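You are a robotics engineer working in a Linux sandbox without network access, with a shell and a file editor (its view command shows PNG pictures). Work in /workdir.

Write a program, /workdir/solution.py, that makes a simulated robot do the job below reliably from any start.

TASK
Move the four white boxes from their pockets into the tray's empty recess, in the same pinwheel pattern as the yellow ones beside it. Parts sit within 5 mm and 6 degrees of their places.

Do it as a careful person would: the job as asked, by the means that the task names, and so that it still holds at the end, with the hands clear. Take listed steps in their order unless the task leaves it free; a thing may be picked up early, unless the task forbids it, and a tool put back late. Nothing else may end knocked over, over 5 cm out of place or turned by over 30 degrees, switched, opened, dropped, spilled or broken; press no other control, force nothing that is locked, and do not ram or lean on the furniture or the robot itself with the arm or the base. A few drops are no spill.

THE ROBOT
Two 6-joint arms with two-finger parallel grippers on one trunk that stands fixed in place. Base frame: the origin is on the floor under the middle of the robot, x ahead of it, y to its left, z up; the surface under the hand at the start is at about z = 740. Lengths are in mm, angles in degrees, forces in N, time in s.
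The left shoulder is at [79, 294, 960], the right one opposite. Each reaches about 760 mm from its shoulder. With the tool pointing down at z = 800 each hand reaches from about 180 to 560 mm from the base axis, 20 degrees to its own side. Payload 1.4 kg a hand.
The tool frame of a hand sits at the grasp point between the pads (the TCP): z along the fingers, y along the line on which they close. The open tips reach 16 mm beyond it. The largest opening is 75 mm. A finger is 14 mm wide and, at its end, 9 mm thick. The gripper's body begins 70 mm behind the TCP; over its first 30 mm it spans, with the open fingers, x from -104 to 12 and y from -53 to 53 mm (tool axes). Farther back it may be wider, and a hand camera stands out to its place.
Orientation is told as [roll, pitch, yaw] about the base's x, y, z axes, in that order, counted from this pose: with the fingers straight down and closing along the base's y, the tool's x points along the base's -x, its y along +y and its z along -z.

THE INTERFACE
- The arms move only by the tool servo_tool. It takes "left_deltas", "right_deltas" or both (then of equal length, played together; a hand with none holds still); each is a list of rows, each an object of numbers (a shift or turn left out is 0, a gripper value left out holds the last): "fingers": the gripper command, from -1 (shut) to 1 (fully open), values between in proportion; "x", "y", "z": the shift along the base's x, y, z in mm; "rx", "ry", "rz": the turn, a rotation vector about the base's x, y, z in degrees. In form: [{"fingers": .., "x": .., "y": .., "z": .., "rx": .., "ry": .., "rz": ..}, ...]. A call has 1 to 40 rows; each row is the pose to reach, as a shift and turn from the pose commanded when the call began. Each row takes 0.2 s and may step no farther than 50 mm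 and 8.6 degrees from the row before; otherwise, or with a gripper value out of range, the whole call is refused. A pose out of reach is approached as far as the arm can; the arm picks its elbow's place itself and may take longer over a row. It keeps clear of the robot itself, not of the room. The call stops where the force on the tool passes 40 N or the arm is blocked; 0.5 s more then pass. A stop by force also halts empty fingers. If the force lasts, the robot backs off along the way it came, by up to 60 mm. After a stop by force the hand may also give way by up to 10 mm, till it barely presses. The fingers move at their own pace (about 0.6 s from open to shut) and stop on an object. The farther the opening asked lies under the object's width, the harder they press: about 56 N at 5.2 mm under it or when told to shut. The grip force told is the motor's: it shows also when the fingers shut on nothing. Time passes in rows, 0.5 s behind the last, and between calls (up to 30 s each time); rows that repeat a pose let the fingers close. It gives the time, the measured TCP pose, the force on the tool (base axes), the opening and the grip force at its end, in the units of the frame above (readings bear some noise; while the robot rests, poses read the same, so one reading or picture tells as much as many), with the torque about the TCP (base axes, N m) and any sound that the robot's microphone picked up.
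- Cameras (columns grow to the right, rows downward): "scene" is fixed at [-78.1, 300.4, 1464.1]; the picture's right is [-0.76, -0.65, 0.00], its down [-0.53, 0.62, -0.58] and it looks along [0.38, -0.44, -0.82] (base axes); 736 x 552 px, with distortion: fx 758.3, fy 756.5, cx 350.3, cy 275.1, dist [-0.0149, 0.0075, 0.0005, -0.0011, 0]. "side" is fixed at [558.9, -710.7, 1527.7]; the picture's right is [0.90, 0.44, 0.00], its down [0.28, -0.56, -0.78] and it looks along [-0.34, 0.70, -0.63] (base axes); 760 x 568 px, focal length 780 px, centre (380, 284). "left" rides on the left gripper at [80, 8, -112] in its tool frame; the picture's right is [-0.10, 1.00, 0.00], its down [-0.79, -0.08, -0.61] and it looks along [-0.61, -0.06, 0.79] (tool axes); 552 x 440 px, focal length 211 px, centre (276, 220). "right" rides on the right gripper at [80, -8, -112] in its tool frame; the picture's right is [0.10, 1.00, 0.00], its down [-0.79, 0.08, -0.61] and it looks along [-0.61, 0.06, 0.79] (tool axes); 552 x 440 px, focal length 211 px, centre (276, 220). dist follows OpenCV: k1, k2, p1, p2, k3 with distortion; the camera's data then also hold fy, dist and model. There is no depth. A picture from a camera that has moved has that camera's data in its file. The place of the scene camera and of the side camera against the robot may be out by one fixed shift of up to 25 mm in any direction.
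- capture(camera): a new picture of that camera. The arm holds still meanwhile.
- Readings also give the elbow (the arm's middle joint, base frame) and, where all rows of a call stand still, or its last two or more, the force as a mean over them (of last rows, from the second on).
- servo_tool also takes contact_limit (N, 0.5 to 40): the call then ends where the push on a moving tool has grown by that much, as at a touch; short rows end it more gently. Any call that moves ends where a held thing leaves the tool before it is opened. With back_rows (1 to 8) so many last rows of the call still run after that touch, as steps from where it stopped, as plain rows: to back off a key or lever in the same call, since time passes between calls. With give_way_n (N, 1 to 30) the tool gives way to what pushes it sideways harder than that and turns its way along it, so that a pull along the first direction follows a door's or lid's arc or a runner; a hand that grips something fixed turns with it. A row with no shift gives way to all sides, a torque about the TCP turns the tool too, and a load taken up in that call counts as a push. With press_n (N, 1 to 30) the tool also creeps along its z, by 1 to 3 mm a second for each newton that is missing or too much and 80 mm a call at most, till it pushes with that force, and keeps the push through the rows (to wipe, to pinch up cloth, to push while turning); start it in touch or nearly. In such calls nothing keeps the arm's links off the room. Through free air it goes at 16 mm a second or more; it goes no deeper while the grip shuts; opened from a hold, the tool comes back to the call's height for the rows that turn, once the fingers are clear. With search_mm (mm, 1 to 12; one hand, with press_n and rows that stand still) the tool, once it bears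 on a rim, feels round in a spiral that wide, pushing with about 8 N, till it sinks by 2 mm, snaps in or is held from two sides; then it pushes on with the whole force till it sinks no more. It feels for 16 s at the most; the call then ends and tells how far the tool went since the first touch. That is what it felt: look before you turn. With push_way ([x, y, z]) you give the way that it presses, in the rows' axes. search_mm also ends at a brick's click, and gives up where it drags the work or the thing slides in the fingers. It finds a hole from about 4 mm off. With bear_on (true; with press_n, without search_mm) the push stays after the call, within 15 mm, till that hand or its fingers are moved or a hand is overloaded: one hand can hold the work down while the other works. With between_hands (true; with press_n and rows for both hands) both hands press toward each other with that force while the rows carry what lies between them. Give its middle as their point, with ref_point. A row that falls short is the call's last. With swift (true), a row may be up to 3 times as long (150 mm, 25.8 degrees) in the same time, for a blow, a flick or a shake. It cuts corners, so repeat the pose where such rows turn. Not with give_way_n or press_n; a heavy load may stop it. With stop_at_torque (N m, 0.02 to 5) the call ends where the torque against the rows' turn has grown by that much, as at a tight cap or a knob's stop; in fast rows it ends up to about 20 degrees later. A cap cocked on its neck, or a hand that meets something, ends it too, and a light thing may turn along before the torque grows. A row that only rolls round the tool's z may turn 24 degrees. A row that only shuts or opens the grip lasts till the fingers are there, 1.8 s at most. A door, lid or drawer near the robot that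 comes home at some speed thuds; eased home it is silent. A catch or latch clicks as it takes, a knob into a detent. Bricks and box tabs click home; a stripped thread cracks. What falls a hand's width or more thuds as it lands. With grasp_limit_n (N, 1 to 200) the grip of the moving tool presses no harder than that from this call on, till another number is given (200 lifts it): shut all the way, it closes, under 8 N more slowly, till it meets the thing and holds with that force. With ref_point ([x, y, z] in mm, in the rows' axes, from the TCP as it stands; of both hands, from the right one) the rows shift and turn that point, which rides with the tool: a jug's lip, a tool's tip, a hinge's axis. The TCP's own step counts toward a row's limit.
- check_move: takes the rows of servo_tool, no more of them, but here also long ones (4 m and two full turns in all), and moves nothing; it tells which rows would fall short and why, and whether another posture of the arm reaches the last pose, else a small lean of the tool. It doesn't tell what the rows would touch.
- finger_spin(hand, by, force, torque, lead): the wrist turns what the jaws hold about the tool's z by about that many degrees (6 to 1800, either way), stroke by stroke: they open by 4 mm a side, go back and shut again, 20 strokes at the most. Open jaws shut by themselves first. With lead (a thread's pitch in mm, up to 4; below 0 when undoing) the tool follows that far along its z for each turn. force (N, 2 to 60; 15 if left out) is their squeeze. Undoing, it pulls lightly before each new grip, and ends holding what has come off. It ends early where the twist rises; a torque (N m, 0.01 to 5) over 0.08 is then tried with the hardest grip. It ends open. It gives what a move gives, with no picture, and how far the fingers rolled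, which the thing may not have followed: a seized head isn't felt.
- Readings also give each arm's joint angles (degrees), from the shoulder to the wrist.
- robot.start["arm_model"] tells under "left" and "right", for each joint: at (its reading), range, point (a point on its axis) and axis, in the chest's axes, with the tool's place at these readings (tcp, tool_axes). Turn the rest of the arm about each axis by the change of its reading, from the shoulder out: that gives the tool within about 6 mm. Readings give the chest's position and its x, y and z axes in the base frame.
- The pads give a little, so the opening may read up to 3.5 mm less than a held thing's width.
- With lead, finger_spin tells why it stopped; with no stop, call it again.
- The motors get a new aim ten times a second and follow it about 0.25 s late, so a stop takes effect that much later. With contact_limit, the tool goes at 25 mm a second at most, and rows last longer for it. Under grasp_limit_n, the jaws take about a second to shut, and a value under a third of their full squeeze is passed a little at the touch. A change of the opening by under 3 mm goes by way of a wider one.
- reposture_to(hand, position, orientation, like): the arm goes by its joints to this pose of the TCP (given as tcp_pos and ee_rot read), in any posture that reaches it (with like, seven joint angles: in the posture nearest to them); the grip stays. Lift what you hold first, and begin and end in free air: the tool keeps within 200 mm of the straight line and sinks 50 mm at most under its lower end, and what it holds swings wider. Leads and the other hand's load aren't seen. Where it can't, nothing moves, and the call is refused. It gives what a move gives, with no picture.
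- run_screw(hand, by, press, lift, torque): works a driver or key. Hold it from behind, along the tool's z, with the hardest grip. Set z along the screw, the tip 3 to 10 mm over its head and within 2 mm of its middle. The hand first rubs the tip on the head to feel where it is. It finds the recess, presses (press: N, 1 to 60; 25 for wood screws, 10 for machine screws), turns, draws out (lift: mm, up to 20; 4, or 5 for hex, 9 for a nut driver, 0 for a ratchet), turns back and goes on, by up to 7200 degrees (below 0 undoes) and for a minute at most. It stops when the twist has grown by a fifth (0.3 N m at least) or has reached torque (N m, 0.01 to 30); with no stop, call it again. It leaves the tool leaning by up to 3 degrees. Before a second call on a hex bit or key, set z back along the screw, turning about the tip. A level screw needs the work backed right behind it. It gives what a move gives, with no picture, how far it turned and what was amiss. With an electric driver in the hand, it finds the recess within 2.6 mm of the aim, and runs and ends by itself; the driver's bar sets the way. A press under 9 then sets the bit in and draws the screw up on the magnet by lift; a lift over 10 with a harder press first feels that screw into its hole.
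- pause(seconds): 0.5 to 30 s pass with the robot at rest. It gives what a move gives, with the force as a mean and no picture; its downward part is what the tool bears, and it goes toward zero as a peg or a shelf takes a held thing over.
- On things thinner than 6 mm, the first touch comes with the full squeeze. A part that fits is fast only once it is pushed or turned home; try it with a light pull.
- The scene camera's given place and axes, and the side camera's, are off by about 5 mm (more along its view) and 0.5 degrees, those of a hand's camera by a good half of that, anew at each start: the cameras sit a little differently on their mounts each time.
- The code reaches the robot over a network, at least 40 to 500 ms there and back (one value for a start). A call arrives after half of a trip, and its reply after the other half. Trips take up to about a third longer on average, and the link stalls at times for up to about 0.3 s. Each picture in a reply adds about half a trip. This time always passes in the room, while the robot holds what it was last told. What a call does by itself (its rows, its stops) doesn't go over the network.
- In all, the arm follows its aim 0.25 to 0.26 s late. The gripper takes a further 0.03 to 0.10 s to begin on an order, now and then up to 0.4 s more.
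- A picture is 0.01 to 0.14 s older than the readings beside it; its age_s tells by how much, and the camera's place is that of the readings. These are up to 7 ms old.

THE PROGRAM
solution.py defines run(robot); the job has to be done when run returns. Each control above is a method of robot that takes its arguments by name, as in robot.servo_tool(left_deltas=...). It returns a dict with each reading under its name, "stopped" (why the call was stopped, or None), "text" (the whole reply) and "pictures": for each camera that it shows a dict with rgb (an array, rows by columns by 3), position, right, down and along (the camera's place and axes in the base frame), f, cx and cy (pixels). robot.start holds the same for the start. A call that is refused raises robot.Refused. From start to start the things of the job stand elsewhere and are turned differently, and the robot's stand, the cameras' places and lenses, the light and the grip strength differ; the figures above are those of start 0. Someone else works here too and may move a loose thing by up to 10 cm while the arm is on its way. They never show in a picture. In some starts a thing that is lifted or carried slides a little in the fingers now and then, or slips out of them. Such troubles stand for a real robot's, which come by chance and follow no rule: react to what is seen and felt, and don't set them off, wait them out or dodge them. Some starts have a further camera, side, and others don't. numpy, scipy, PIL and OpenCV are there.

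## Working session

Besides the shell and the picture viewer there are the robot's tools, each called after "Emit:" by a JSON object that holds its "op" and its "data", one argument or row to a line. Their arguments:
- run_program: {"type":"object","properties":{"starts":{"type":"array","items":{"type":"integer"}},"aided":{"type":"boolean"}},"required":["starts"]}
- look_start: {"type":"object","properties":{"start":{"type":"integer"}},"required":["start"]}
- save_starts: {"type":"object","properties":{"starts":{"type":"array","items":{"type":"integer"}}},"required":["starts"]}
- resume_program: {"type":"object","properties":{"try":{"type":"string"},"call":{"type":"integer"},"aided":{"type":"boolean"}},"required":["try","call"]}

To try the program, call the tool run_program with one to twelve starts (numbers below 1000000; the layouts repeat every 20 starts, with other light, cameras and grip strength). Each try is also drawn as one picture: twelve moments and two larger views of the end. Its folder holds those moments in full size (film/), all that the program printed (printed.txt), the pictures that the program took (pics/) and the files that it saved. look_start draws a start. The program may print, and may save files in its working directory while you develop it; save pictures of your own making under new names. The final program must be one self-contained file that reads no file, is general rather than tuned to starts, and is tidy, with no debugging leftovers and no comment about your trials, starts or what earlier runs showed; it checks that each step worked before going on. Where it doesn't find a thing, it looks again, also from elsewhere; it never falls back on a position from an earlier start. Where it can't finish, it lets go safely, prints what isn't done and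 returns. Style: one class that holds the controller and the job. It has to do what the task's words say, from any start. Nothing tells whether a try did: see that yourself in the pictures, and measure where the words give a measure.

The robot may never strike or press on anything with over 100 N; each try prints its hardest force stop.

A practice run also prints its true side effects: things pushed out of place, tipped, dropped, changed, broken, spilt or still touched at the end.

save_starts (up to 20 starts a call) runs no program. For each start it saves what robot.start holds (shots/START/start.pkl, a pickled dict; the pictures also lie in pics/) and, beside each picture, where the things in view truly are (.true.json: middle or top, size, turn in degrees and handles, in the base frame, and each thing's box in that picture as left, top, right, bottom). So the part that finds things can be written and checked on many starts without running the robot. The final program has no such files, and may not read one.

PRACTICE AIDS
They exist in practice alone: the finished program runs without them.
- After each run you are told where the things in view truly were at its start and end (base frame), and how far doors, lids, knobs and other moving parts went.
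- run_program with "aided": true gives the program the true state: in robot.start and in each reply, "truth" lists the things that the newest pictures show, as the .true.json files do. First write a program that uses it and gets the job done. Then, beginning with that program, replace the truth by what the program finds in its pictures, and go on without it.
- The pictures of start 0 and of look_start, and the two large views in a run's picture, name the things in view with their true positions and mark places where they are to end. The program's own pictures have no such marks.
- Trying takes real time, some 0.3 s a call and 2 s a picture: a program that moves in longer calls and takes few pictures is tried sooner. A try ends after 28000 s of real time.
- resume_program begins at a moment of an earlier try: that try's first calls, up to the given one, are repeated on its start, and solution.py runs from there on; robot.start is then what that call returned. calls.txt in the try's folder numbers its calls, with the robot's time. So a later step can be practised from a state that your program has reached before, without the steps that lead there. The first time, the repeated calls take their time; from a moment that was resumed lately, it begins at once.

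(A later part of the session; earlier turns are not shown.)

```bash
cd /workdir/dev; cat p0_head.py p0_init.py p1_vision.py
```

```text
"""Packs four white boxes into the tray's empty recess, in the pattern of the yellow ones.

The arms' readings are some millimetres and degrees off, so the work is steered by the hand
cameras: in each picture the edges of tray, fingers and boxes are fitted to their known shapes.
Poses are 4 x 4 matrices, in millimetres. The tray frame has its origin on the table under the
tray's middle, x from the pockets toward the recesses and z up.
"""
from itertools import permutations, product
from types import SimpleNamespace

import cv2
import numpy as np
from scipy.spatial.transform import Rotation

HANDS = ("left", "right")
TABLE_Z = 740.0

# The tray and the boxes, in the tray frame.
TRAY_HALF = np.array([120.0, 160.0])
TRAY_TOP = 12.0
FLOOR = 7.0
POCKETS = [np.array([-72.0, 52.0 * k]) for k in range(-2, 3)]
POCKET_HALF = np.array([29.0, 15.0])
RECESS = np.array([55.0, -64.25])
RECESS_HALF = np.array([43.6, 43.6])
PATTERN = np.array([55.0, 64.25])
PATTERN_HALF = np.array([42.6, 42.6, 11.0])
HANDLE_BARS = [((0.0, 149.0 * side, 48.0), (56.0, 6.0, 6.0)) for side in (-1, 1)] + [
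    ((50.0 * end, 149.0 * side, 27.0), (6.0, 6.0, 27.0)) for side in (-1, 1) for end in (-1, 1)]
BOX_HALF = np.array([28.0, 14.0, 11.0])
SLOT_OFFSET = np.array([14.25, 28.75])

# A finger's outline in the tool frame, y counted from its pad: camera-side edge and sloping edge.
FINGER_FRONT = np.array([[7, 2.0, 12.5], [7, 3.8, 2.5], [7, 7.3, -16.5], [7, 17.7, -40.5], [7, 22.0, -50.5]])
FINGER_BACK = np.array([[7, 0, 12.5], [-8.5, 0, 12.5], [-20, 0, 0], [-35.5, 0, -17], [-70, 0, -43.5]])
FINGER_END = 16.0
GRIP_DEPTH = 13.0
DOWNWARD = np.diag([-1.0, 1.0, -1.0, 1.0])

ELBOW_LEAST = 38.0
JOINT_MARGIN = 7.0
PARKING = {"left": (270.0, 350.0, 980.0), "right": (270.0, -350.0, 980.0)}
OUTLOOKS = [(-100, -40), (-100, -150), (-90, 90), (-10, -70), (0, -210), (0, 130), (-170, -60), (70, -100)]

# How an edge shows in a picture.
YELLOW, RIM, GROOVE, STEP, DARK = range(5)


def shift(x=0.0, y=0.0, z=0.0):
    pose = np.eye(4)
    pose[:3, 3] = x, y, z
    return pose


def turn(x=0.0, y=0.0, z=0.0):
    pose = np.eye(4)
    pose[:3, :3] = Rotation.from_rotvec([x, y, z], degrees=True).as_matrix()
    return pose


def inverse(pose):
    return np.linalg.inv(pose)


def carried(pose, points):
    return np.asarray(points) @ pose[:3, :3].T + pose[:3, 3]


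def heading(pose):
    return np.degrees(np.arctan2(pose[1, 0], pose[0, 0]))


def rotation_vector(matrix):
    return Rotation.from_matrix(matrix[:3, :3]).as_rotvec(degrees=True)


def gap(goal, pose):
    """Shift and turn that lead from pose to goal, in the axes that both are given in."""
    return np.r_[goal[:3, 3] - pose[:3, 3], rotation_vector(goal[:3, :3] @ pose[:3, :3].T)]


def moved(pose, step):
    """The pose after a shift and a turn about its own origin, both in the outer axes."""
    result = turn(*step[3:]) @ pose
    result[:3, 3] = pose[:3, 3] + step[:3]
    return result


def between(start, goal, part):
    """A tool pose part of the way to goal; the hand turns the way that keeps it facing ahead."""
    bearings = [heading(pose @ turn(z=90)) - 90 for pose in (start @ DOWNWARD, goal @ DOWNWARD)]
    first, last = (np.array(bearings) + 180) % 360 - 180
    rest = gap(turn(z=-last) @ goal, turn(z=-first) @ start)[3:]
    pose = turn(z=first + part * (last - first)) @ turn(*rest * part) @ turn(z=-first) @ start
    pose[:3, 3] = start[:3, 3] + part * (goal[:3, 3] - start[:3, 3])
    return pose


def corners(half):
    return np.array(list(product((-1, 1), repeat=3))) * half


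def edge(start, end, outward, kind, spacing=4.0, margin=2.5):
    """Samples of a straight edge, one row each: point, direction, outward direction, kind."""
    start, end = np.asarray(start, float), np.asarray(end, float)
    length = np.linalg.norm(end - start)
    along = (end - start) / length
    reach = np.linspace(margin, length - margin, max(2, round(length / spacing)))
    return np.c_[start + reach[:, None] * along, np.tile(np.r_[along, outward, kind], (len(reach), 1))]


def sides(middle, half):
    """The four sides of a level rectangle: both ends and the outward direction."""
    for axis, sign in product((0, 1), (-1, 1)):
        outward, along = sign * np.eye(2)[axis], np.eye(2)[1 - axis]
        centre = middle + outward * half[:2]
        yield centre - along * half[:2], centre + along * half[:2], outward


class Setback(Exception):
    """A step did not work out; the job goes on from a fresh look."""


class PinwheelPacker:
    def __init__(self, robot):
        self.robot = robot
        self.state = dict(robot.start)
        self.arms = {hand: self.arm_model(hand) for hand in HANDS}
        self.read_mount = {hand: inverse(self.read(hand)) @ self.develop(robot.start["pictures"][hand]).read
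                           for hand in HANDS}
        self.mount = dict(self.read_mount)
        self.mount_fits = {hand: [] for hand in HANDS}
        self.error = {hand: np.zeros(6) for hand in HANDS}
        self.hand = None
        self.tray = None
        self.slots = []
        self.boxes = []
        self.held = None
        self.grip = None
        self.strain = np.zeros(3)

    # ---- Pictures and edge fitting

    @staticmethod
    def develop(picture):
        """A picture with the layers that the edge search uses, and its camera's pose as read."""
        rgb = cv2.GaussianBlur(picture["rgb"].astype(np.float32), (0, 0), 0.6)
        red, green, blue = cv2.split(rgb)
        total = red + green + blue + 20
        yellowness = (np.minimum(red, green) - blue) / total
        greenness = (green - red) / total
        read = shift(*picture["position"])
        axes = np.c_[picture["right"], picture["down"], picture["along"]]
        read[:3, :3] = Rotation.from_matrix(axes).as_matrix()
        return SimpleNamespace(
            rgb=rgb, tint=cv2.merge([yellowness, greenness, np.log(total)]), read=read,
            focal=picture["f"], centre=np.array([picture["cx"], picture["cy"]]) - 0.5,
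            clear=np.ones(total.shape, np.uint8))

    @staticmethod
    def pixels(view, points):
        """Where points, given in the camera's frame, show in the picture."""
        return points[..., :2] / np.maximum(points[..., 2:], 1.0) * view.focal + view.centre

    @staticmethod
    def sample(layer, pixels):
        pixels = pixels.astype(np.float32)
        flat = pixels.reshape(len(pixels), -1, 2)
        values = cv2.remap(layer, flat[..., 0], flat[..., 1], cv2.INTER_LINEAR)
        return values.reshape(pixels.shape[:-1] + layer.shape[2:])

    @staticmethod
    def hidden(eye, points, solids):
        """Which points lie behind or in one of the solids, each a pose and a half size."""
        result = np.zeros(len(points), bool)
        for pose, half in solids:
            local = inverse(pose)
            origin = carried(local, eye)
            ray = carried(local, points) - origin + 1e-9
            first, second = (-half - origin) / ray, (half - origin) / ray
            enter, leave = np.minimum(first, second).max(1), np.maximum(first, second).min(1)
            result |= (enter < leave) & (enter < 1) & (leave > 0)
        return result

    def profiles(self, view, pose, edges, window):
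        """For each edge sample in sight, how much it looks like its edge at offsets across it."""
        points = carried(pose, edges[:, :3])
        spot = self.pixels(view, points)
        height, width = view.clear.shape
        seen = (points[:, 2] > 25) & np.all((spot > 3) & (spot < [width - 4, height - 4]), axis=1)
        column, row = spot[seen].round().astype(int).T
        seen[seen] = (view.clear[row, column] > 0) | (edges[seen, 9] == DARK)
        edges, spot = edges[seen], spot[seen]
        if not len(edges):
            return None
        along = self.pixels(view, carried(pose, edges[:, :3] + edges[:, 3:6])) - spot
        along /= np.linalg.norm(along, axis=1, keepdims=True) + 1e-9
        across = np.c_[-along[:, 1], along[:, 0]]
        outward = self.pixels(view, carried(pose, edges[:, :3] + edges[:, 6:9])) - spot
        across *= np.where((outward * across).sum(1) < 0, -1, 1)[:, None]
        offsets = np.arange(-window - 2, window + 2.01, 0.25)
        grid = (spot[:, None, None] + across[:, None, None] * offsets[:, None, None]
                + along[:, None, None] * np.array([-1.5, 0.0, 1.5])[:, None])
        rgb, tint = self.sample(view.rgb, grid).mean(2), self.sample(view.tint, grid).mean(2)
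        level = rgb.mean(2)
        step = np.linalg.norm(rgb[:, 5:-11] - rgb[:, 11:-5], axis=2) / (level.mean(1)[:, None] + 10)
        drop = tint[:, :-16] - tint[:, 16:]
        groove = (np.minimum(level[:, 2:-14], level[:, 14:-2]) - level[:, 8:-8]) / (level[:, 8:-8] + 10)
        by_kind = np.stack([step * np.clip(drop[..., 0] / 0.15, 0, 1),
                            step * np.clip(-drop[..., 1] / 0.04, 0, 1),
                            2 * groove, step, step * np.clip(-drop[..., 2] / 0.3, 0, 1)])
        response = by_kind[edges[:, 9].astype(int), np.arange(len(edges))]
        return SimpleNamespace(edges=edges, spot=spot, across=across, offsets=offsets[8:-8], response=response)

    @staticmethod
    def matches(found, window):
        """The best offset of each profile, to a fraction of a pixel, and whether it is a clear one."""
        response, offsets = found.response, found.offsets
        peak = np.zeros_like(response, bool)
        peak[:, 1:-1] = (response[:, 1:-1] > response[:, :-2]) & (response[:, 1:-1] >= response[:, 2:])
        merit = peak * np.sqrt(np.clip(response, 0, 0.6)) * np.exp(-0.5 * (offsets / window) ** 2)
        best = np.clip(merit.argmax(1), 1, len(offsets) - 2)
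        rows = np.arange(len(best))
        before, top, after = (response[rows, best + k] for k in (-1, 0, 1))
        fraction = np.clip(0.5 * (before - after) / (before - 2 * top + after - 1e-9), -1, 1)
        return offsets[best] + 0.25 * fraction, peak[rows, best] & (top > 0.06)

    def fit(self, view, pose, edges_from, spread, windows, prior=None):
        """Fits a body's pose in the camera's frame to its edges in the picture.

        edges_from(eye) gives the edge samples that show from that point, in the body's frame.
        spread tells how far the body may lie from prior: along and about its own axes.
        Returns the pose, the share of samples that agree with it and their number.
        """
        prior = pose if prior is None else prior
        stiffness = np.diag(1 / np.square(np.asarray(spread, float)))
        share = agreeing = 0
        for window in windows:
            found = self.profiles(view, pose, edges_from(inverse(pose)[:3, 3]), window)
            if found is None:
                return pose, 0.0, 0
            offset, clear = self.matches(found, window)
            goal = found.spot + found.across * offset[:, None]
            local, across, scale = found.edges[:, :3], found.across, max(0.35, window / 4)
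            for _ in range(5):
                points = carried(pose, local)
                miss = ((goal - self.pixels(view, points)) * across).sum(1)
                pull = np.c_[across, -(across * points[:, :2]).sum(1) / points[:, 2]]
                pull = (pull * view.focal / points[:, 2:]) @ pose[:3, :3]
                slope = np.c_[pull, np.radians(np.cross(local, pull))]
                weight = clear / (1 + (miss / scale) ** 2) / (3 * scale) ** 2
                home = gap(inverse(pose) @ prior, np.eye(4))
                step = np.linalg.solve(slope.T @ (slope * weight[:, None]) + stiffness,
                                       slope.T @ (miss * weight) + stiffness @ home)
                pose = pose @ moved(np.eye(4), step)
            agree = clear & (np.abs(miss) < 0.8)
            share, agreeing = agree.mean(), int(agree.sum())
        return pose, share, agreeing

    def slid_into_place(self, view, pose, edges, window):
        """The pose after the swing of the camera that lays the edges best onto the picture's."""
        found = self.profiles(view, pose, edges, window)
        if found is None:
            return pose
        response = cv2.dilate(np.clip(found.response, 0, 0.3).astype(np.float32), np.ones((1, 17)))
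        steps = np.arange(-window, window + 1, 2.0)
        swings = np.array(list(product(steps, steps, np.arange(-4.5, 5, 1.5) * window / 30)))
        x, y = ((found.spot - view.centre) / view.focal).T
        flow = np.stack([np.c_[1 + x * x, x * y], np.c_[x * y, 1 + y * y],
                         np.radians(np.c_[-y, x]) * view.focal])
        index = ((swings @ (flow * found.across).sum(2) + window) * 4).round().astype(int)
        inside = (index >= 0) & (index < response.shape[1])
        votes = (response[np.arange(len(x)), np.clip(index, 0, response.shape[1] - 1)] * inside).sum(1)
        right, down, roll = swings[votes.argmax()]
        return turn(np.degrees(-down / view.focal), np.degrees(right / view.focal), roll) @ pose

    # ---- The shapes

    def solids(self, without=None, margin=0.0):
        """All that stands on or beside the tray, as poses and half sizes."""
        result = [(shift(*PATTERN, FLOOR + BOX_HALF[2]), PATTERN_HALF)]
        result += [(shift(*middle), np.array(half)) for middle, half in HANDLE_BARS]
        result += [(box.pose, box.half) for box in self.boxes if box is not without]
        return [(pose, half + margin) for pose, half in result]

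    def tray_edges(self, eye):
        rows = []
        for start, end, outward in sides(np.zeros(2), TRAY_HALF):
            facing = (eye[:2] - start) @ outward > 0
            for z, kind in ((0.0, RIM), (TRAY_TOP, STEP)) if facing else ((TRAY_TOP, RIM),):
                rows.append(edge([*start, z], [*end, z], [*outward, 0], kind, 7, 14))
        hollows = [(RECESS, RECESS_HALF)] + [
            (pocket, POCKET_HALF) for pocket in POCKETS
            if all(np.linalg.norm(box.pose[:2, 3] - pocket) > 20 for box in self.boxes)]
        for middle, half in hollows:
            for start, end, outward in sides(middle, half):
                z = TRAY_TOP if (eye[:2] - start) @ outward > 0 else (TRAY_TOP + FLOOR) / 2
                rows.append(edge([*start, z], [*end, z], [*outward, 0], GROOVE, 5, 4))
        top = FLOOR + 2 * BOX_HALF[2]
        for start, end, outward in sides(PATTERN, PATTERN_HALF):
            facing = (eye[:2] - start) @ outward > 0
            rows.append(edge([*start, top], [*end, top], [*outward, 0], STEP if facing else YELLOW, 6))
        rows = np.vstack(rows)
        solids = self.solids(margin=1.5)
        solids[0] = (solids[0][0], PATTERN_HALF - 0.2)
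        solids.append((shift(z=FLOOR / 2), np.r_[TRAY_HALF, FLOOR / 2] - 0.2))
        return rows[~self.hidden(eye, rows[:, :3], solids)]

    def box_edges(self, box, pose, eye):
        """The box's edges that show from eye, in its own frame; a resting box's foot is left out."""
        rows, normals = [], np.eye(3)
        for axis, first, second in product(range(3), (-1, 1), (-1, 1)):
            faces = first * normals[axis - 1], second * normals[axis - 2]
            middle = (faces[0] + faces[1]) * box.half
            sight = (eye - middle) / np.linalg.norm(eye - middle)
            narrow, wide = sorted(faces, key=lambda face: face @ sight)
            foot = middle[2] < 0 and box is not self.held
            sliver = 0 < narrow @ sight < 0.08 and wide[2] == 0
            if wide @ sight > 0.08 and not foot and not sliver:
                run = normals[axis] * box.half
                rows.append(edge(middle - run, middle + run, narrow, STEP, 2.5))
        rows = np.vstack(rows)
        solids = self.solids(without=box, margin=1.2) + [(shift(z=TRAY_TOP / 2), np.r_[TRAY_HALF, TRAY_TOP / 2])]
        return rows[~self.hidden(carried(pose, eye), carried(pose, rows[:, :3]), solids)]

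    @staticmethod
    def finger_outline(opening, side):
        return [(line + [0, opening / 2, 0]) * [1, side, 1] for line in (FINGER_FRONT, FINGER_BACK)]

    def finger_edges(self, opening):
        rows = []
        for side in (-1, 1):
            front, back = self.finger_outline(opening, side)
            for line, outward in ((front, side), (back[:4], -side)):
                rows += [edge(start, end, [0, outward, 0], DARK, 1.5, 2)
                         for start, end in zip(line[:-1], line[1:])]
        return np.vstack(rows)

    def mask_gripper(self, view, hand, opening):
        """Marks what the hand's own fingers and body hide."""
        to_camera = inverse(self.mount[hand])
        for side in (-1, 1):
            front, back = self.finger_outline(opening, side)
            outline = self.pixels(view, carried(to_camera, np.vstack([front[::-1], back])))
            cv2.fillPoly(view.clear, [outline.round().astype(np.int32)], 0)
        body = [[7, -70, -50], [7, 70, -50], [7, 70, -110], [7, -70, -110]]
        cv2.fillPoly(view.clear, [self.pixels(view, carried(to_camera, body)).round().astype(np.int32)], 0)
        view.clear = cv2.erode(view.clear, np.ones((7, 7), np.uint8))

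    def calibrate(self, view, hand, opening):
        """Finds from the open fingers where the camera really sits on the hand."""
        edges = self.finger_edges(opening)
        nominal = inverse(self.read_mount[hand])
        trials = [self.fit(view, shift(z=depth) @ nominal, lambda eye: edges, [6, 6, 6, 0.2, 0.2, 0.2],
                           (12, 8, 5, 3, 2, 1.5), nominal) for depth in (-8, 0, 8)]
        pose, share, _ = max(trials, key=lambda trial: trial[1])
        fits = self.mount_fits[hand]
        fits.append((share, gap(inverse(pose), self.read_mount[hand])))
        best = max(share for share, _ in fits)
        self.mount[hand] = moved(self.read_mount[hand],
                                 np.median([step for share, step in fits if share > 0.85 * best], axis=0))

    # ---- Finding the tray

    def fit_tray(self, view, guess, window):
        """Fits the tray's pose in the camera's frame, from a guess that is off by window pixels."""
        pose = self.slid_into_place(view, guess, self.tray_edges(inverse(guess)[:3, 3]), window)
        return self.fit(view, pose, self.tray_edges, [25, 25, 15, 4, 4, 4], (7, 5, 3, 2, 1.5), guess)

    def yellow_spots(self, view):
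        """The base-frame places of yellow patches as large as the pattern, the likeliest first."""
        count, labels = cv2.connectedComponents(
            cv2.morphologyEx((view.tint[..., 0] > 0.2).astype(np.uint8), cv2.MORPH_CLOSE, np.ones((5, 5))))
        spots = []
        for label in range(1, count):
            rows, columns = np.nonzero(labels == label)
            rays = np.c_[(np.c_[columns, rows] - view.centre) / view.focal, np.ones(len(rows))]
            rays = rays @ view.read[:3, :3].T
            if len(rows) < 80 or rays[:, 2].max() > -0.2:
                continue
            points = view.read[:3, 3] + rays * (TABLE_Z + FLOOR + 18 - view.read[2, 3]) / rays[:, 2:]
            middle, size, _ = cv2.minAreaRect(points[:, :2].astype(np.float32))
            if 25 < min(size) and max(size) < 150 and 100 < middle[0] < 800 and abs(middle[1]) < 550:
                spots.append((np.abs(np.array(size) - 90).sum(), np.array(middle)))
        return [middle for _, middle in sorted(spots, key=lambda spot: spot[0])]

    def find_tray(self, view):
        """The tray's pose in the camera's frame, found afresh; None where it doesn't show."""
        trials = []
        for spot in self.yellow_spots(view)[:2]:
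            guesses = [inverse(view.read) @ shift(*spot, TABLE_Z) @ turn(z=angle) @ shift(*-PATTERN)
                       for angle in range(0, 360, 6)]
            guesses.sort(key=lambda guess: -self.tray_likeness(view, guess))
            trials += [self.fit_tray(view, guess, 24) for guess in guesses[:4]]
        pose, share, count = max(trials, key=lambda trial: trial[2], default=(None, 0, 0))
        return pose if share > 0.45 and count > 70 else None

    def tray_likeness(self, view, pose):
        """How far the mat is green just outside the tray's outline and not inside it."""
        ring = np.vstack([np.linspace(start, end, 15) for start, end, _ in sides(np.zeros(2), TRAY_HALF)])
        green = []
        for scale in (1.1, 0.9):
            spot = self.pixels(view, carried(pose, np.c_[ring * scale, np.full(len(ring), TRAY_TOP)]))
            green.append(self.sample(view.tint, spot[None])[0, :, 1] > 0.04)
        return green[0].sum() - 2 * green[1].sum()
```

```bash
cd /workdir/dev; cat p2_boxes.py p3_arm.py
```

```text
    # ---- Finding the white boxes

    @staticmethod
    def ground(place):
        """The height of the surface on which a box with its middle at this place rests."""
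        place = np.asarray(place)[..., :2]
        sunk = np.all(np.abs(place - RECESS) < RECESS_HALF - 11, axis=-1)
        for pocket in POCKETS:
            sunk = sunk | np.all(np.abs(place - pocket) < 4, axis=-1)
        return np.where(sunk, FLOOR, np.where(np.all(np.abs(place) < TRAY_HALF, axis=-1), TRAY_TOP, 0.0))

    def plan_view(self, view, layer, frame, size, scale):
        """The layer as it would lie on a level plane, with the frame's origin in the middle."""
        to_camera = view.tray @ frame @ shift(-size * scale / 2, -size * scale / 2)
        lens = np.array([[view.focal, 0, view.centre[0]], [0, view.focal, view.centre[1]], [0, 0, 1]])
        mapping = lens @ (to_camera[:3, [0, 1, 3]] * [scale, scale, 1])
        plan = cv2.warpPerspective(layer, mapping, (size, size), flags=cv2.INTER_LINEAR | cv2.WARP_INVERSE_MAP)
        depth = mapping[2, 0] * np.arange(size) + mapping[2, 1] * np.arange(size)[:, None] + mapping[2, 2]
        plan[depth < 30] = 0
        return plan

    def lid_candidates(self, view, half, count):
        """Poses at which the picture shows an even, pale rectangle like the top of such a box."""
        scale, size = 2.0, 360
        long, short = (half[:2] / scale).round().astype(int)
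        pale = (view.tint[..., 0] < 0.1) & (np.abs(view.tint[..., 1]) < 0.035) & (view.rgb.mean(2) > 70)
        layers = cv2.merge([view.tint[..., 2], np.float32(pale), np.float32(view.clear)])
        found = []
        for ground, angle in product((0.0, FLOOR, TRAY_TOP), range(0, 180, 6)):
            frame = shift(-40, -20, ground + 2 * half[2]) @ turn(z=angle)
            light, pale, clear = cv2.split(self.plan_view(view, layers, frame, size, scale))
            inner = (2 * long - 3, 2 * short - 3)
            rough = np.sqrt(np.abs(cv2.blur(light * light, inner) - cv2.blur(light, inner) ** 2))
            sidelong, endlong = cv2.blur(light, (long - 1, 1)), cv2.blur(light, (1, 2 * short - 3))
            steps = [np.roll(endlong, sign * (long - 1), 1) - np.roll(endlong, sign * (long + 1), 1)
                     for sign in (-1, 1)]
            steps += [np.roll(np.roll(sidelong, sign * (short - 1), 0) - np.roll(sidelong, sign * (short + 1), 0),
                              end * (long // 2), 1) for sign in (-1, 1) for end in (-1, 1)]
            score = np.mean([np.sqrt(np.clip(np.maximum(step, -0.6 * step), 0, 0.4)) for step in steps], axis=0)
            score = (score - rough) * (cv2.blur(pale * clear, inner) > 0.85)
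            rows, columns = np.nonzero((score > 0.2) & (score == cv2.dilate(score, np.ones((7, 7)))))
            places = carried(frame, np.c_[(np.c_[columns, rows] - size / 2) * scale, np.zeros(len(rows))])
            found += [(score[row, column], shift(*place[:2], ground + half[2]) @ turn(z=angle))
                      for row, column, place in zip(rows, columns, places) if self.ground(place) == ground]
        best = []
        for _, pose in sorted(found, key=lambda item: -item[0]):
            if all(np.linalg.norm(pose[:2, 3] - other[:2, 3]) > 10 for other in best):
                best.append(pose)
        return best[:count]

    def fit_box(self, view, box, spread, windows, guess=None):
        """Fits a box's pose in the tray frame; also gives how well the picture bears it out."""
        guess = box.pose if guess is None else guess
        pose, share, count = self.fit(view, view.tray @ guess, lambda eye: self.box_edges(box, guess, eye),
                                      spread, windows)
        return inverse(view.tray) @ pose, share, count

    def lid_looks(self, view, box, pose):
        """The top's brightness, unevenness and warmth of colour, and its contrast along each side."""
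        def shown(points):
            points = carried(pose, np.c_[points, np.full(len(points), box.half[2])])
            spot = self.pixels(view, carried(view.tray, points))[None]
            seen = self.sample(view.clear, spot)[0] > 0
            seen &= ~self.hidden(inverse(view.tray)[:3, 3], points, self.solids(without=box))
            return self.sample(view.rgb, spot)[0], seen

        grid = np.array(list(product(np.linspace(-1, 1, 13), np.linspace(-1, 1, 7)))) * (box.half[:2] - 3)
        colour, seen = shown(grid)
        if seen.mean() < 0.4:
            return None
        light = np.log(colour[seen].mean(1) + 5)
        red, green, blue = np.median(colour[seen], axis=0)
        contrast = []
        for start, end, outward in sides(np.zeros(2), box.half):
            line = np.linspace(start, end, 14)[1:-1]
            (inside, seen_in), (outside, seen_out) = shown(line - 2.5 * outward), shown(line + 2.5 * outward)
            both = seen_in & seen_out
            if both.sum() > 3:
                contrast.append(np.median(np.log((inside[both] + 5) / (outside[both] + 5)).mean(1)))
        return SimpleNamespace(light=green, rough=light.std(), warmth=(green - blue) / green,
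                               green=(green - red) / green, contrast=np.array(contrast), seen=seen.mean())

    # ---- Reach and clearance

    def arm_model(self, hand):
        model = self.state["arm_model"][hand]
        chest = shift(*self.state["chest position"])
        chest[:3, :3] = np.transpose(self.state["chest axes"])
        tool = shift(*model["tcp"])
        tool[:3, :3] = Rotation.from_matrix(np.transpose(model["tool_axes"])).as_matrix()
        real = np.any(model["axis"], axis=1)
        at, limits, axes, points = (np.array(model[key], float)[real] for key in ("at", "range", "axis", "point"))
        limits += [JOINT_MARGIN, -JOINT_MARGIN]
        limits[2, 0] = ELBOW_LEAST
        return SimpleNamespace(at=at, limits=limits, axes=axes @ chest[:3, :3].T, points=carried(chest, points),
                               tool=chest @ tool)

    def reach(self, hand, poses):
        """For tool poses in the tray frame: the degrees left to the nearest joint limit, or -1."""
        arm = self.arms[hand]
        goals = np.array([moved(self.tray @ pose, -self.error[hand]) for pose in poses])
        angles = np.tile(arm.at, (len(goals), 1))
        weight = np.array([1, 1, 1, 4, 4, 4.0])
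        for _ in range(30):
            chain, axes, points = np.tile(np.eye(4), (len(goals), 1, 1)), [], []
            for axis, point, change in zip(arm.axes, arm.points, (angles - arm.at).T):
                axes.append(chain[:, :3, :3] @ axis)
                points.append(chain[:, :3, :3] @ point + chain[:, :3, 3])
                link = np.tile(np.eye(4), (len(goals), 1, 1))
                link[:, :3, :3] = Rotation.from_rotvec(np.outer(change, axis), degrees=True).as_matrix()
                link[:, :3, 3] = point - link[:, :3, :3] @ point
                chain = chain @ link
            tool = chain @ arm.tool
            twist = Rotation.from_matrix(goals[:, :3, :3] @ tool[:, :3, :3].transpose(0, 2, 1))
            miss = np.c_[goals[:, :3, 3] - tool[:, :3, 3], twist.as_rotvec(degrees=True)] * weight
            slope = np.stack([np.c_[np.radians(np.cross(axis, tool[:, :3, 3] - point)), axis] * weight
                              for axis, point in zip(axes, points)], axis=1)
            step = np.linalg.solve(slope @ slope.transpose(0, 2, 1) + 0.05 * np.eye(6), slope @ miss[..., None])
            angles = np.clip(angles + np.clip(step[..., 0], -15, 15), *arm.limits.T)
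        spare = np.minimum(angles - arm.limits[:, 0], arm.limits[:, 1] - angles).min(1)
        return np.where(np.linalg.norm(miss, axis=1) < 0.5, spare, -1.0)

    def hand_points(self, hand, opening):
        """Points all over the fingers, the gripper's body and the camera, in the tool frame."""
        points = []
        for z in (FINGER_END, 12, 9, 6, 3, 0, -5, -12, -20, -30, -42):
            back = np.interp(-z, -FINGER_BACK[1:, 2], FINGER_BACK[1:, 0])
            thickness = max(9.0, np.interp(-z, -FINGER_FRONT[:, 2], FINGER_FRONT[:, 1]))
            points += product(np.linspace(back, 7, 5),
                              np.outer((-1, 1), (opening / 2, opening / 2 + thickness)).ravel(), [z])
        points += product(np.linspace(-104, 12, 12), np.linspace(-58, 58, 12), [-52])
        points += list(self.mount[hand][:3, 3] + corners(np.full(3, 17.0)))
        return np.array(points)

    def clearance(self, poses, points, solids):
        """For each pose, the least distance from the points that ride with it to the solids."""
        poses = np.array(poses)
        cloud = points @ poses[:, :3, :3].transpose(0, 2, 1) + poses[:, None, :3, 3]
        least = cloud[..., 2].min(1)
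        for pose, half in solids:
            beyond = np.abs(carried(inverse(pose), cloud)) - half
            distance = np.linalg.norm(np.maximum(beyond, 0), axis=2) + np.minimum(beyond.max(2), 0)
            least = np.minimum(least, distance.min(1))
        return least

    # ---- Moving

    def read(self, hand):
        """The tool's pose in the base frame, as the motors tell it."""
        pose = shift(*self.state[f"{hand}_tcp_pos"])
        pose[:3, :3] = Rotation.from_euler("xyz", self.state[f"{hand}_ee_rot"], degrees=True).as_matrix()
        return pose @ DOWNWARD

    def tool(self):
        """The working tool's pose in the tray frame: its reading, corrected by the last picture."""
        return inverse(self.tray) @ moved(self.read(self.hand), self.error[self.hand])

    def opening(self):
        return self.state[f"{self.hand}_opening"]

    def rows(self, start, poses):
        """Rows that lead through poses, as shifts and turns from start, all in the tray frame."""
        steps = [gap(self.tray @ pose, self.tray @ start) for pose in poses]
        return [dict(zip(("x", "y", "z", "rx", "ry", "rz"), map(float, step))) for step in steps]

    def servo(self, rows, **options):
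        """Plays rows with the working hand. A stop, or a box that has gone, is a setback."""
        before = self.read(self.hand)
        reply = self.robot.servo_tool(**{f"{self.hand}_deltas": rows}, **options)
        self.state.update(reply)
        asked = np.array([rows[-1].get(axis, 0.0) for axis in "xyz"])
        self.strain += (asked - gap(self.read(self.hand), before)[:3]) @ self.tray[:3, :3]
        if self.held is not None:
            self.held.pose = self.tool() @ self.grip
            if self.opening() < self.held.width - 6:
                self.boxes.remove(self.held)
                self.held = None
                raise Setback("the box slipped out of the fingers")
        if reply["stopped"]:
            raise Setback(f"the arm stopped: {reply['stopped']}")

    @staticmethod
    def path(start, goals, pace):
        """Poses from start through the goals, at most pace millimetres apart."""
        poses = []
        for goal in goals:
            swing = 2 * np.linalg.norm(gap(between(start, goal, 0.5), start)[3:])
            count = int(np.ceil(max(np.linalg.norm(gap(goal, start)[:3]) / pace, swing / 6.5, 1e-3)))
            poses += [between(start, goal, (k + 1) / count) for k in range(count)]
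            start = goal
        return poses

    def move(self, *goals, pace=6.0):
        """Moves through tool poses in the tray frame and comes to rest at the last."""
        start = self.tool()
        poses = self.path(start, goals, pace)
        poses.append(poses[-1])
        for first in range(0, len(poses), 38):
            part = poses[first:first + 38]
            self.servo(self.rows(start, part))
            start = part[-1]

    def nudge(self, x=0.0, y=0.0, z=0.0, pace=6.0):
        self.move(shift(x, y, z) @ self.tool(), pace=pace)

    def set_fingers(self, opening):
        if abs(opening - self.opening()) > 1.5:
            self.servo([{"fingers": float(np.clip(2 * opening / 75 - 1, -1, 1))}] * 3)

    def route(self, start, goal):
        """Waypoints that lead to goal as low as is safe, over all that stands on the table."""
        points = self.hand_points(self.hand, self.opening())
        if self.held is not None:
            points = np.vstack([points, carried(self.grip, corners(self.held.half))])
        solids = self.solids(without=self.held) + [(np.eye(4), np.array([2000, 2000, 33.0]))]
        for height in np.arange(0, 200, 8.0) + min(start[2, 3], goal[2, 3]):
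            ends = [shift(z=max(0.0, height - pose[2, 3])) @ pose for pose in (start, goal)]
            if self.clearance(ends[:1] + self.path(ends[0], ends[1:], 10), points, solids).min() > 13:
                break
        return ends + [goal]

    def travel(self, goal):
        self.move(*self.route(self.tool(), goal), pace=25.0)

    def engage(self, hand):
        """Makes this the working hand, with the other one out of its way."""
        if hand != self.hand:
            self.hand = HANDS[1 - HANDS.index(hand)]
            self.park()
            self.hand = hand

    def park(self):
        goal = inverse(self.tray) @ shift(*PARKING[self.hand]) @ DOWNWARD
        if np.linalg.norm(gap(goal, self.tool())[:3]) > 40:
            self.travel(goal)
```

```bash
cd /workdir/dev; cat p4_look.py p5_job.py p6_tail.py
```

```text
    # ---- Looking

    def look(self):
        """Takes a picture with the working hand, and learns from it where that hand really is."""
        hand = self.hand
        view = self.prepare(self.robot.capture(camera=hand)["pictures"][hand], hand)
        read = view.read @ inverse(self.read_mount[hand])
        expected = inverse(moved(read, self.error[hand]) @ self.mount[hand]) @ self.tray
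        view.tray, share, count = self.fit_tray(view, expected, 24)
        if share < 0.5 or count < 30:
            found = self.find_tray(view)
            view.tray = expected if found is None else found
            if np.linalg.norm(gap(inverse(view.tray), inverse(expected))[:3]) > 35:
                self.settle_tray(view, hand)
                self.boxes = [box for box in self.boxes if box is self.held or self.ground(box.pose[:3, 3])]
        self.error[hand] = gap(self.tray @ inverse(self.mount[hand] @ view.tray), read)
        return view

    def prepare(self, picture, hand):
        view = self.develop(picture)
        opening = self.state[f"{hand}_opening"]
        if opening > 70:
            self.calibrate(view, hand, opening)
        self.mask_gripper(view, hand, opening)
        return view

    def settle_tray(self, view, hand):
        """Takes the tray's place in the base frame from a picture in which it was found."""
        read = view.read @ inverse(self.read_mount[hand])
        tray = moved(read, self.error[hand]) @ self.mount[hand] @ view.tray
        self.tray = shift(*tray[:2, 3], TABLE_Z) @ turn(z=heading(tray))

    def locate_tray(self):
        """Finds the tray in the hands' first pictures, else in new ones from other places."""
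        self.tray = shift(400, 0, TABLE_Z)
        for place in (None, (300, 130), (360, 260), (330, 20)):
            for hand, side in zip(HANDS, (1, -1)):
                if place is None:
                    picture = self.state["pictures"][hand]
                else:
                    self.engage(hand)
                    self.travel(inverse(self.tray) @ shift(place[0], place[1] * side, 950) @ DOWNWARD)
                    picture = self.robot.capture(camera=hand)["pictures"][hand]
                view = self.prepare(picture, hand)
                view.tray = self.find_tray(view)
                if view.tray is not None:
                    self.settle_tray(view, hand)
                    return
        raise Setback("the tray is nowhere to be seen")

    def learn_pattern(self, view):
        """Reads from the seams between the yellow boxes which way their pinwheel turns."""
        top = FLOOR + 2 * BOX_HALF[2]
        strength = {}
        for side in (1, -1):
            seams = []
            for angle in range(0, 360, 90):
                ends = carried(shift(*PATTERN, top) @ turn(z=angle), [[14.3, 17 * side, 0], [14.3, 41 * side, 0]])
                seams.append(edge(*ends, turn(z=angle)[:3, 0], GROOVE, 2))
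            found = self.profiles(view, view.tray, np.vstack(seams), 1.5)
            strength[side] = 0.0 if found is None else found.response.max(1).clip(0).sum()
        side = max(strength, key=strength.get)
        if strength[side] > 1.0 + 2 * strength[-side]:
            place = shift(*SLOT_OFFSET * [-1, side], FLOOR + BOX_HALF[2])
            self.slots = [SimpleNamespace(pose=shift(*RECESS) @ turn(z=angle * side) @ place,
                                          inward=np.array([1, -side]))
                          for angle in (90, 0, 270, 180)]

    def occupant(self, slot):
        """The box that sits flat in the recess at this slot, if there is one."""
        for box in self.boxes:
            offset = inverse(slot.pose) @ box.pose
            if (box is not self.held and np.linalg.norm(offset[:2, 3]) < 4.5 and abs(offset[1, 0]) < 0.09
                    and np.array_equal(box.half, BOX_HALF) and carried(box.pose, corners(box.half))[:, 2].max() < 32.3):
                return box
        return None

    def is_box(self, view, box, pose, share, count):
        looks = self.lid_looks(view, box, pose)
        return (looks is not None and share > 0.68 and count > 40 and looks.rough < 0.13
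                and looks.light > 90 and np.abs(looks.contrast).mean() > 0.2)

    def spot_boxes(self, view):
        """Adds the white boxes that the picture shows and that are not known yet."""
        pockets = [shift(*pocket, FLOOR + BOX_HALF[2]) for pocket in POCKETS]
        for guesses in (lambda: pockets, lambda: self.lid_candidates(view, BOX_HALF, 10)):
            for guess in guesses() if len(self.boxes) < 4 else []:
                box = SimpleNamespace(pose=guess, half=BOX_HALF, key=object())
                pose, share, count = self.fit_box(view, box, [3, 3, 1, 1, 1, 4], (3, 2, 1.5))
                apart = self.clearance([pose], np.linspace(-1, 1, 5)[:, None] * [22, 0, 0], self.solids())[0] > 8
                if apart and len(self.boxes) < 4 and self.is_box(view, box, pose, share, count):
                    box.pose = pose
                    self.boxes.append(box)

    def outlook(self, x, y):
        """Brings a hand over this place, high enough to see a good part of the table."""
        poses = [shift(x - back, y, 170) @ turn(y=-lean) @ DOWNWARD
                 for back, lean in ((0, 0), (0, 10), (30, 10), (30, 20), (70, 20), (110, 20))]
        nearer = HANDS[int(carried(self.tray, [x, y, 0])[1] < 0)]
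        for hand in (self.hand or nearer, nearer):
            for pose, spare in zip(poses, self.reach(hand, poses)):
                if spare > 0:
                    self.engage(hand)
                    self.set_fingers(75)
                    self.travel(pose)
                    return True
        return False

    def survey(self):
        """Looks around until the pattern is known and all four boxes are accounted for."""
        for x, y in OUTLOOKS:
            if self.slots and len(self.boxes) == 4:
                return
            if self.outlook(x, y):
                view = self.look()
                self.spot_boxes(view)
                if not self.slots:
                    self.learn_pattern(view)

    # ---- Planning

    def grips(self):
        """Ways to hold a box, each with the tool's pose in the box's frame and what it costs."""
        outline = np.vstack([np.linspace(start, end, 40) for start, end in (
            ([7, 0, -20], [7, 0, FINGER_END]), ([-8, 0, FINGER_END], FINGER_BACK[1]), FINGER_BACK[1:3])])
        result = []
        for lean in range(0, 45, 5):
            leaning = turn(y=-lean) @ DOWNWARD
            x, _, z = carried(leaning, outline).T
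            touching = x[z < z.min() + GRIP_DEPTH]
            seat = shift(-(touching.min() + touching.max()) / 2, 0, BOX_HALF[2] - GRIP_DEPTH - z.min()) @ leaning
            for angle in range(0, 360, 90):
                lengthwise = angle % 180 > 0
                for offset in (0,) if lengthwise else (0, -8, 8, -14.3, 14.3):
                    result.append(SimpleNamespace(
                        pose=turn(z=angle) @ shift(x=offset) @ seat, width=56.0 if lengthwise else 28.0,
                        cost=0.06 * abs(lean - 15) + 0.04 * abs(offset)))
        return result

    def grip_costs(self, hand, grips, box_pose, solids, play, lift):
        """What each grip costs at a box in this pose, by the room around the hand and the reach."""
        poses = np.array([box_pose @ grip.pose for grip in grips])
        room = np.zeros(len(grips))
        for width in (28.0, 56.0):
            chosen = np.array([grip.width == width for grip in grips])
            room[chosen] = self.clearance(poses[chosen], self.hand_points(hand, width + play), solids)
        spare = np.minimum(self.reach(hand, poses), self.reach(hand, shift(z=lift) @ poses))
        cost = 1.2 * np.maximum(0, 6 - room) ** 2 / 4 + 0.004 * np.maximum(0, 25 - spare) ** 2
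        return np.where((room > 1.5) & (spare > 0), cost, np.inf)

    def plan(self):
        """The next move: a hand, a box, a slot and a grip, such that the later ones stay easy."""
        grips = self.grips()
        plate = [(shift(z=TRAY_TOP / 2 - 2), np.r_[TRAY_HALF, TRAY_TOP / 2])]
        slots = [slot for slot in self.slots if self.occupant(slot) is None]
        placed = [self.occupant(slot) for slot in self.slots]
        boxes = [box for box in self.boxes if all(box is not other for other in placed)]
        fixed = self.solids()[:1 + len(HANDLE_BARS)] + plate + [(box.pose, box.half) for box in placed if box]
        choices = {}
        for hand in HANDS:
            base = np.array([grip.cost for grip in grips]) + (0 if hand == self.hand else 0.5)
            put = [self.grip_costs(hand, grips, slot.pose, fixed + [(s.pose, BOX_HALF) for s in slots[:k]], 10, 40)
                   for k, slot in enumerate(slots)]
            for (b, box), flip in product(enumerate(boxes), (0, 180)):
                take = self.grip_costs(hand, grips, self.levelled(box.pose) @ turn(z=flip),
                                       self.solids(without=box) + plate, 17, 40)
                for k in range(len(slots)):
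                    costs = base + take + put[k]
                    choices.setdefault((k, b), []).extend(
                        SimpleNamespace(cost=costs[g], hand=hand, box=box, slot=slots[k], flip=flip, grip=grips[g])
                        for g in np.nonzero(np.isfinite(costs))[0])
        least = {key: min([option.cost for option in options], default=100.0) for key, options in choices.items()}
        orders = sorted(permutations(range(len(boxes))), key=lambda order: sum(least[k, b] for k, b in enumerate(order)))
        for order in orders:
            for option in sorted(choices[0, order[0]], key=lambda option: option.cost):
                return option
        raise Setback("no way to take a box to the next slot")

    @staticmethod
    def levelled(pose):
        return shift(*pose[:3, 3]) @ turn(z=heading(pose))

    # ---- Picking

    def aim(self, box, grip, height, tolerance, tries):
        """Brings the open hand to this height over its grip, by what the camera sees of the box."""
        for attempt in range(tries + 1):
            view = self.look()
            pose, share, count = self.fit_box(view, box, [4, 4, 1, 1.5, 1.5, 5], (5, 3, 2, 1.5))
            if share < 0.55 or count < 25:
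                self.boxes.remove(box)
                raise Setback("the box is not where it was")
            box.pose = pose
            goal = shift(z=height) @ self.levelled(pose) @ grip
            miss = gap(goal, self.tool())
            if np.all(np.abs(miss) < tolerance) or attempt == tries:
                return miss
            self.move(goal)

    def pick(self, option):
        box, grip = option.box, option.grip
        box.pose = box.pose @ turn(z=option.flip)
        self.engage(option.hand)
        self.travel(shift(z=38) @ self.levelled(box.pose) @ grip.pose)
        self.look()
        self.set_fingers(min(75, grip.width + 17))
        self.aim(box, grip.pose, GRIP_DEPTH + 7, [2.5, 2.5, 6, 2, 2, 2], 3)
        miss = self.aim(box, grip.pose, 0, [1.5, 1.5, 1.5, 1.5, 1.5, 1.5], 5)
        if np.abs(miss).max() > 3.5:
            raise Setback("the fingers did not get down beside the box")
        self.set_fingers(0)
        if abs(self.opening() - grip.width + 1) > 3.5:
            self.set_fingers(min(75, grip.width + 17))
            raise Setback("the fingers did not close on the box")
        view = self.look()
        box.pose = self.fit_box(view, box, [2, 2, 0.5, 1, 1, 2], (3, 2, 1.5))[0]
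        box.width = grip.width
        self.held, self.grip = box, inverse(self.tool()) @ box.pose
        self.nudge(z=20)

    # ---- Placing

    def watch_held(self):
        """Looks, and gives the held box's pose in the tray frame."""
        view = self.look()
        box, guess = self.held, self.tool() @ self.grip
        lengthwise = box.width > 40
        spread = [0.5, 1.5, 1.0, 2.0, 0.5, 0.5] if lengthwise else [1.5, 0.5, 1.0, 0.5, 2.0, 0.5]
        box.pose, share, count = self.fit_box(view, box, spread, (3, 2, 1.5), guess)
        self.grip = inverse(self.tool()) @ box.pose
        return box.pose

    def put(self, goal):
        """Moves the held box to a pose in the tray frame."""
        self.move(goal @ inverse(self.grip))

    def free_travel(self, slot):
        """How far the box may lie inward of its place, along and across, before it meets a neighbour."""
        result = np.full(2, np.inf)
        for other in self.slots:
            box = self.occupant(other)
            if box is not None:
                points = carried(inverse(slot.pose) @ box.pose, corners(box.half))[:, :2] * slot.inward
                apart = points.min(0) - BOX_HALF[:2]
                if apart.min() < -10:
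                    result[apart.argmax()] = min(result[apart.argmax()], apart.max())
        return result

    def rim_margin(self, pose):
        """How far the box's foot stays inside the recess's rim."""
        foot = carried(pose, corners(BOX_HALF)[::2])
        return (RECESS_HALF - np.abs(foot[:, :2] - RECESS)).min()

    def place(self, slot):
        """Lowers the box just outside its neighbours, slides it up to them and sets it down."""
        def at(inward, height):
            return slot.pose @ shift(*inward * slot.inward, height)

        def measured():
            pose = self.watch_held()
            offset = inverse(slot.pose) @ pose
            return offset[:2, 3] * slot.inward, offset[2, 3], np.abs(rotation_vector(offset)).max()

        free = self.free_travel(slot)
        beside = np.isfinite(free)
        outside = np.where(beside, free - 3.5, 2.5)
        self.travel(at(outside, 38) @ inverse(self.grip))
        for _ in range(3):
            for _ in range(6):
                inward, height, twist = measured()
                if np.abs(inward - outside).max() < 1.6 and twist < 1.3 and height < 32:
                    break
                self.put(at(outside, 28))
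            self.strain[:] = 0
            self.put(at(outside, 11))
            for _ in range(7):
                inward, height, twist = measured()
                if height > 19 or (self.rim_margin(self.held.pose) > 1.7 and twist < 1.5):
                    break
                self.put(at(np.full(2, 2.5), min(height, 11)))
            if height < 19:
                for _ in range(3):
                    self.put(at(np.maximum(inward, 2.0), -1.5))
                    inward, height, twist = measured()
                    if height < 1.5:
                        return self.release()
            self.put(at(outside, 28))
        raise Setback("the box does not go into its place")

    def release(self):
        """Takes the strain out of the arm, lets go and rises clear of the boxes."""
        self.nudge(*np.clip(-self.strain[:2], -6, 6))
        box, self.held = self.held, None
        self.set_fingers(box.width + 10)
        self.nudge(z=30)
        view = self.look()
        box.pose = self.fit_box(view, box, [2, 2, 1.5, 3, 3, 3], (3, 2, 1.5))[0]

    # ---- The job

    def run(self):
        self.locate_tray()
        self.engage(HANDS[int(carried(self.tray, [*RECESS, 0])[1] < -30)])
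        for _ in range(12):
            try:
                self.survey()
                if all(self.occupant(slot) for slot in self.slots):
                    break
                option = self.plan()
                self.pick(option)
                self.place(option.slot)
            except Setback as setback:
                print(setback)
                if self.held is not None:
                    break
        self.park()


def run(robot):
    PinwheelPacker(robot).run()
```

```bash
cd /workdir/dev; cat dbg.py; cat off.py; cat t5.py
```

```text
import pickle, time, traceback
class Rec:
    def __init__(s,r,log): s._r=r; s._log=log; s.start=r.start; s.Refused=r.Refused; log.append(('start',{},dict(r.start)))
    def __getattr__(s,n):
        f=getattr(s._r,n)
        def g(**kw):
            r=f(**kw); s._log.append((n,kw,dict(r))); return r
        return g
class Dbg(PinwheelPacker):
    def __init__(s,robot):
        s.log=[]; s.out=open('trace.txt','w'); s.ind=0; super().__init__(Rec(robot,s.log))
    def p(s,*a):
        with np.printoptions(precision=1,suppress=True,linewidth=200,floatmode='fixed'): print(f'{len(s.log)-1:3d}',*a,file=s.out,flush=True)
    def ps(s,T): return np.r_[T[:3,3],rotation_vector(turn(z=-heading(T))@T)[:2],heading(T)]
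    def servo(s,rows,**o):
        try: super().servo(rows,**o)
        finally:
            r=s.log[-1][2]; h=s.hand
            s.p('  mv',h[0],len(rows),np.array([rows[-1].get(k,0) for k in ('x','y','z','rx','ry','rz')]),'->',s.ps(s.tool()@DOWNWARD),'F',np.array(r[h+'_contact_force']),'op',r[h+'_opening'],r['stopped'] or '','t',r['clock'])
    def fit_tray(s,*a):
        r=super().fit_tray(*a); s.ft=r[1:]; return r
    def look(s):
        v=super().look(); s.log[-1][2]['dbg']=dict(tray=v.tray,mount=s.mount[s.hand],hand=s.hand,opening=s.opening(),boxes=[(b.pose.copy(),b.half,b is s.held) for b in s.boxes],base=s.tray)
        s.p('  look',f'{s.ft[0]:.2f}',s.ft[1],'tool',s.ps(s.tool()@DOWNWARD),'err',s.error[s.hand]); return v
    def fit_box(s,view,box,*a,**k):
        r=super().fit_box(view,box,*a,**k); s.log[-1][2].setdefault('fits',[]).append((r,box.half,box is s.held))
        if any(box is b for b in s.boxes):
            tr=s.log[-1][2].get('truth'); e=''
            if tr:
                t0=[t for t in s.robot.start['truth'] if t['name']=='pallet tray'][0]['centre']; W=[(np.array(t['centre'])-[t0[0],t0[1],740],t) for t in tr if t['name']=='pallet box']
                if W: w,t=min(W,key=lambda w:np.linalg.norm(w[0]-r[0][:3,3])); e=f"true {w.astype(int)} {t['yaw']} {t['tilt']}"
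            s.p('    box' if box is not s.held else '    held',s.ps(r[0]),f'{r[1]:.2f}',r[2],e)
        return r
def _wrap(name):
    def f(s,*a,**k):
        s.p(name.upper()); t=time.process_time(); r=getattr(PinwheelPacker,name)(s,*a,**k)
        if name=='survey': s.p(' boxes',*[s.ps(b.pose) for b in s.boxes],'mount',*[gap(s.mount[h],s.read_mount[h])[:3] for h in HANDS])
        if name=='plan' and r: s.p(' plan',r.hand,'box',s.ps(r.box.pose),'slot',s.ps(r.slot.pose),'grip',s.ps(r.grip.pose@DOWNWARD),r.grip.width,round(r.cost,1),f'{time.process_time()-t:.1f}s')
        return r
    setattr(Dbg,name,f)
for n in ('survey','plan','pick','place','release','inspect','set_aside','give_up','recover'):
    if hasattr(PinwheelPacker,n): _wrap(n)
def run(robot):
    d=Dbg(robot)
    try: d.run()
    except Exception: traceback.print_exc(); d.p(traceback.format_exc())
    finally: pickle.dump(d.log,open('log.pkl','wb'))
"""offline helper: builds the class from the parts"""
import pickle,glob,json,sys
src=open('/workdir/dev/p0_head.py').read()+"class V:\n"+open('/workdir/dev/p1_vision.py').read()
import os
if os.path.exists('/workdir/dev/p2_boxes.py'): src+=open('/workdir/dev/p2_boxes.py').read()
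exec(src)
np.set_printoptions(precision=2,suppress=True,linewidth=220)
def read_pose(r,h):
    T=shift(*r[h+'_tcp_pos']); T[:3,:3]=Rotation.from_euler('xyz',r[h+'_ee_rot'],degrees=True).as_matrix(); return T@DOWNWARD
def make(st):
    v=V(); v.boxes=[]; v.held=None
    v.read_mount={h:inverse(read_pose(st,h))@v.develop(st['pictures'][h]).read for h in HANDS}
    v.mount=dict(v.read_mount); v.mount_share={h:0 for h in HANDS}
    return v
def draw(v,view,items,k=2,crop=None):
    im=cv2.resize(view.rgb[...,::-1].clip(0,255).astype(np.uint8),None,fx=k,fy=k,interpolation=cv2.INTER_CUBIC)
    for pose,edges,col in items:
        for u in v.pixels(view,carried(pose,edges[:,:3])):
            if abs(u).max()<2000: cv2.circle(im,tuple((((u+.5)*k-.5)*16).astype(int).tolist()),12,col,-1,cv2.LINE_AA,4)
    if crop: im=im[crop[0]*k:crop[1]*k,crop[2]*k:crop[3]*k]
    return im
import pickle,glob,json,time,sys
from core import *
np.set_printoptions(precision=1,suppress=True,linewidth=200)
def ps(T): return np.r_[T[:3,3],rotation_vector(turn(z=-heading(T))@T)[:2],heading(T)]
def setup(s):
    st=pickle.load(open(f'/workdir/shots/{s}/start.pkl','rb'))
    th=[t for f in glob.glob(f'/workdir/shots/{s}/pics/*.true.json') for t in json.load(open(f))['things']]
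    tr=np.array([t for t in th if t['name']=='pallet tray'][0]['centre']); tr[2]=740
    W=np.unique([np.r_[np.array(t['centre'])-tr,t['yaw']+90] for t in th if t['name']=='pallet box' and not(t['centre'][0]>tr[0] and t['centre'][1]>tr[1])],axis=0)
    P=PinwheelPacker(SimpleNamespace(start=st)); P.tray=shift(*tr)
    P.boxes=[SimpleNamespace(pose=shift(*w[:3])@turn(z=w[3]),half=BOX_HALF,key=object()) for w in W]
    side=1; place=shift(*SLOT_OFFSET*[-1,side],18)
    P.slots=[SimpleNamespace(pose=shift(*RECESS)@turn(z=a*side)@place,inward=np.array([1,-side])) for a in (90,0,270,180)]
    P.hand=HANDS[int(tr[1]-64<-30)]
    return P,tr
if __name__=='__main__':
  for s in map(int,sys.argv[1:]):
    P,tr=setup(s); print('==',s,tr)
    for k in range(4):
        t=time.time()
        try: o=P.plan()
        except Setback as e: print(e); break
        g=ps(o.grip.pose@DOWNWARD); a=ps(o.box.pose@turn(z=o.flip)@o.grip.pose@DOWNWARD); b=ps(o.slot.pose@o.grip.pose@DOWNWARD)
        print(f'  {o.hand:5s} box {o.box.pose[:2,3]} w{o.grip.width:.0f} lean {-g[4]:.0f} yaw {a[5]:.0f}->{b[5]:.0f} cost {o.cost:.1f} {time.time()-t:.1f}s')
        o.box.pose=o.slot.pose; P.hand=o.hand
```

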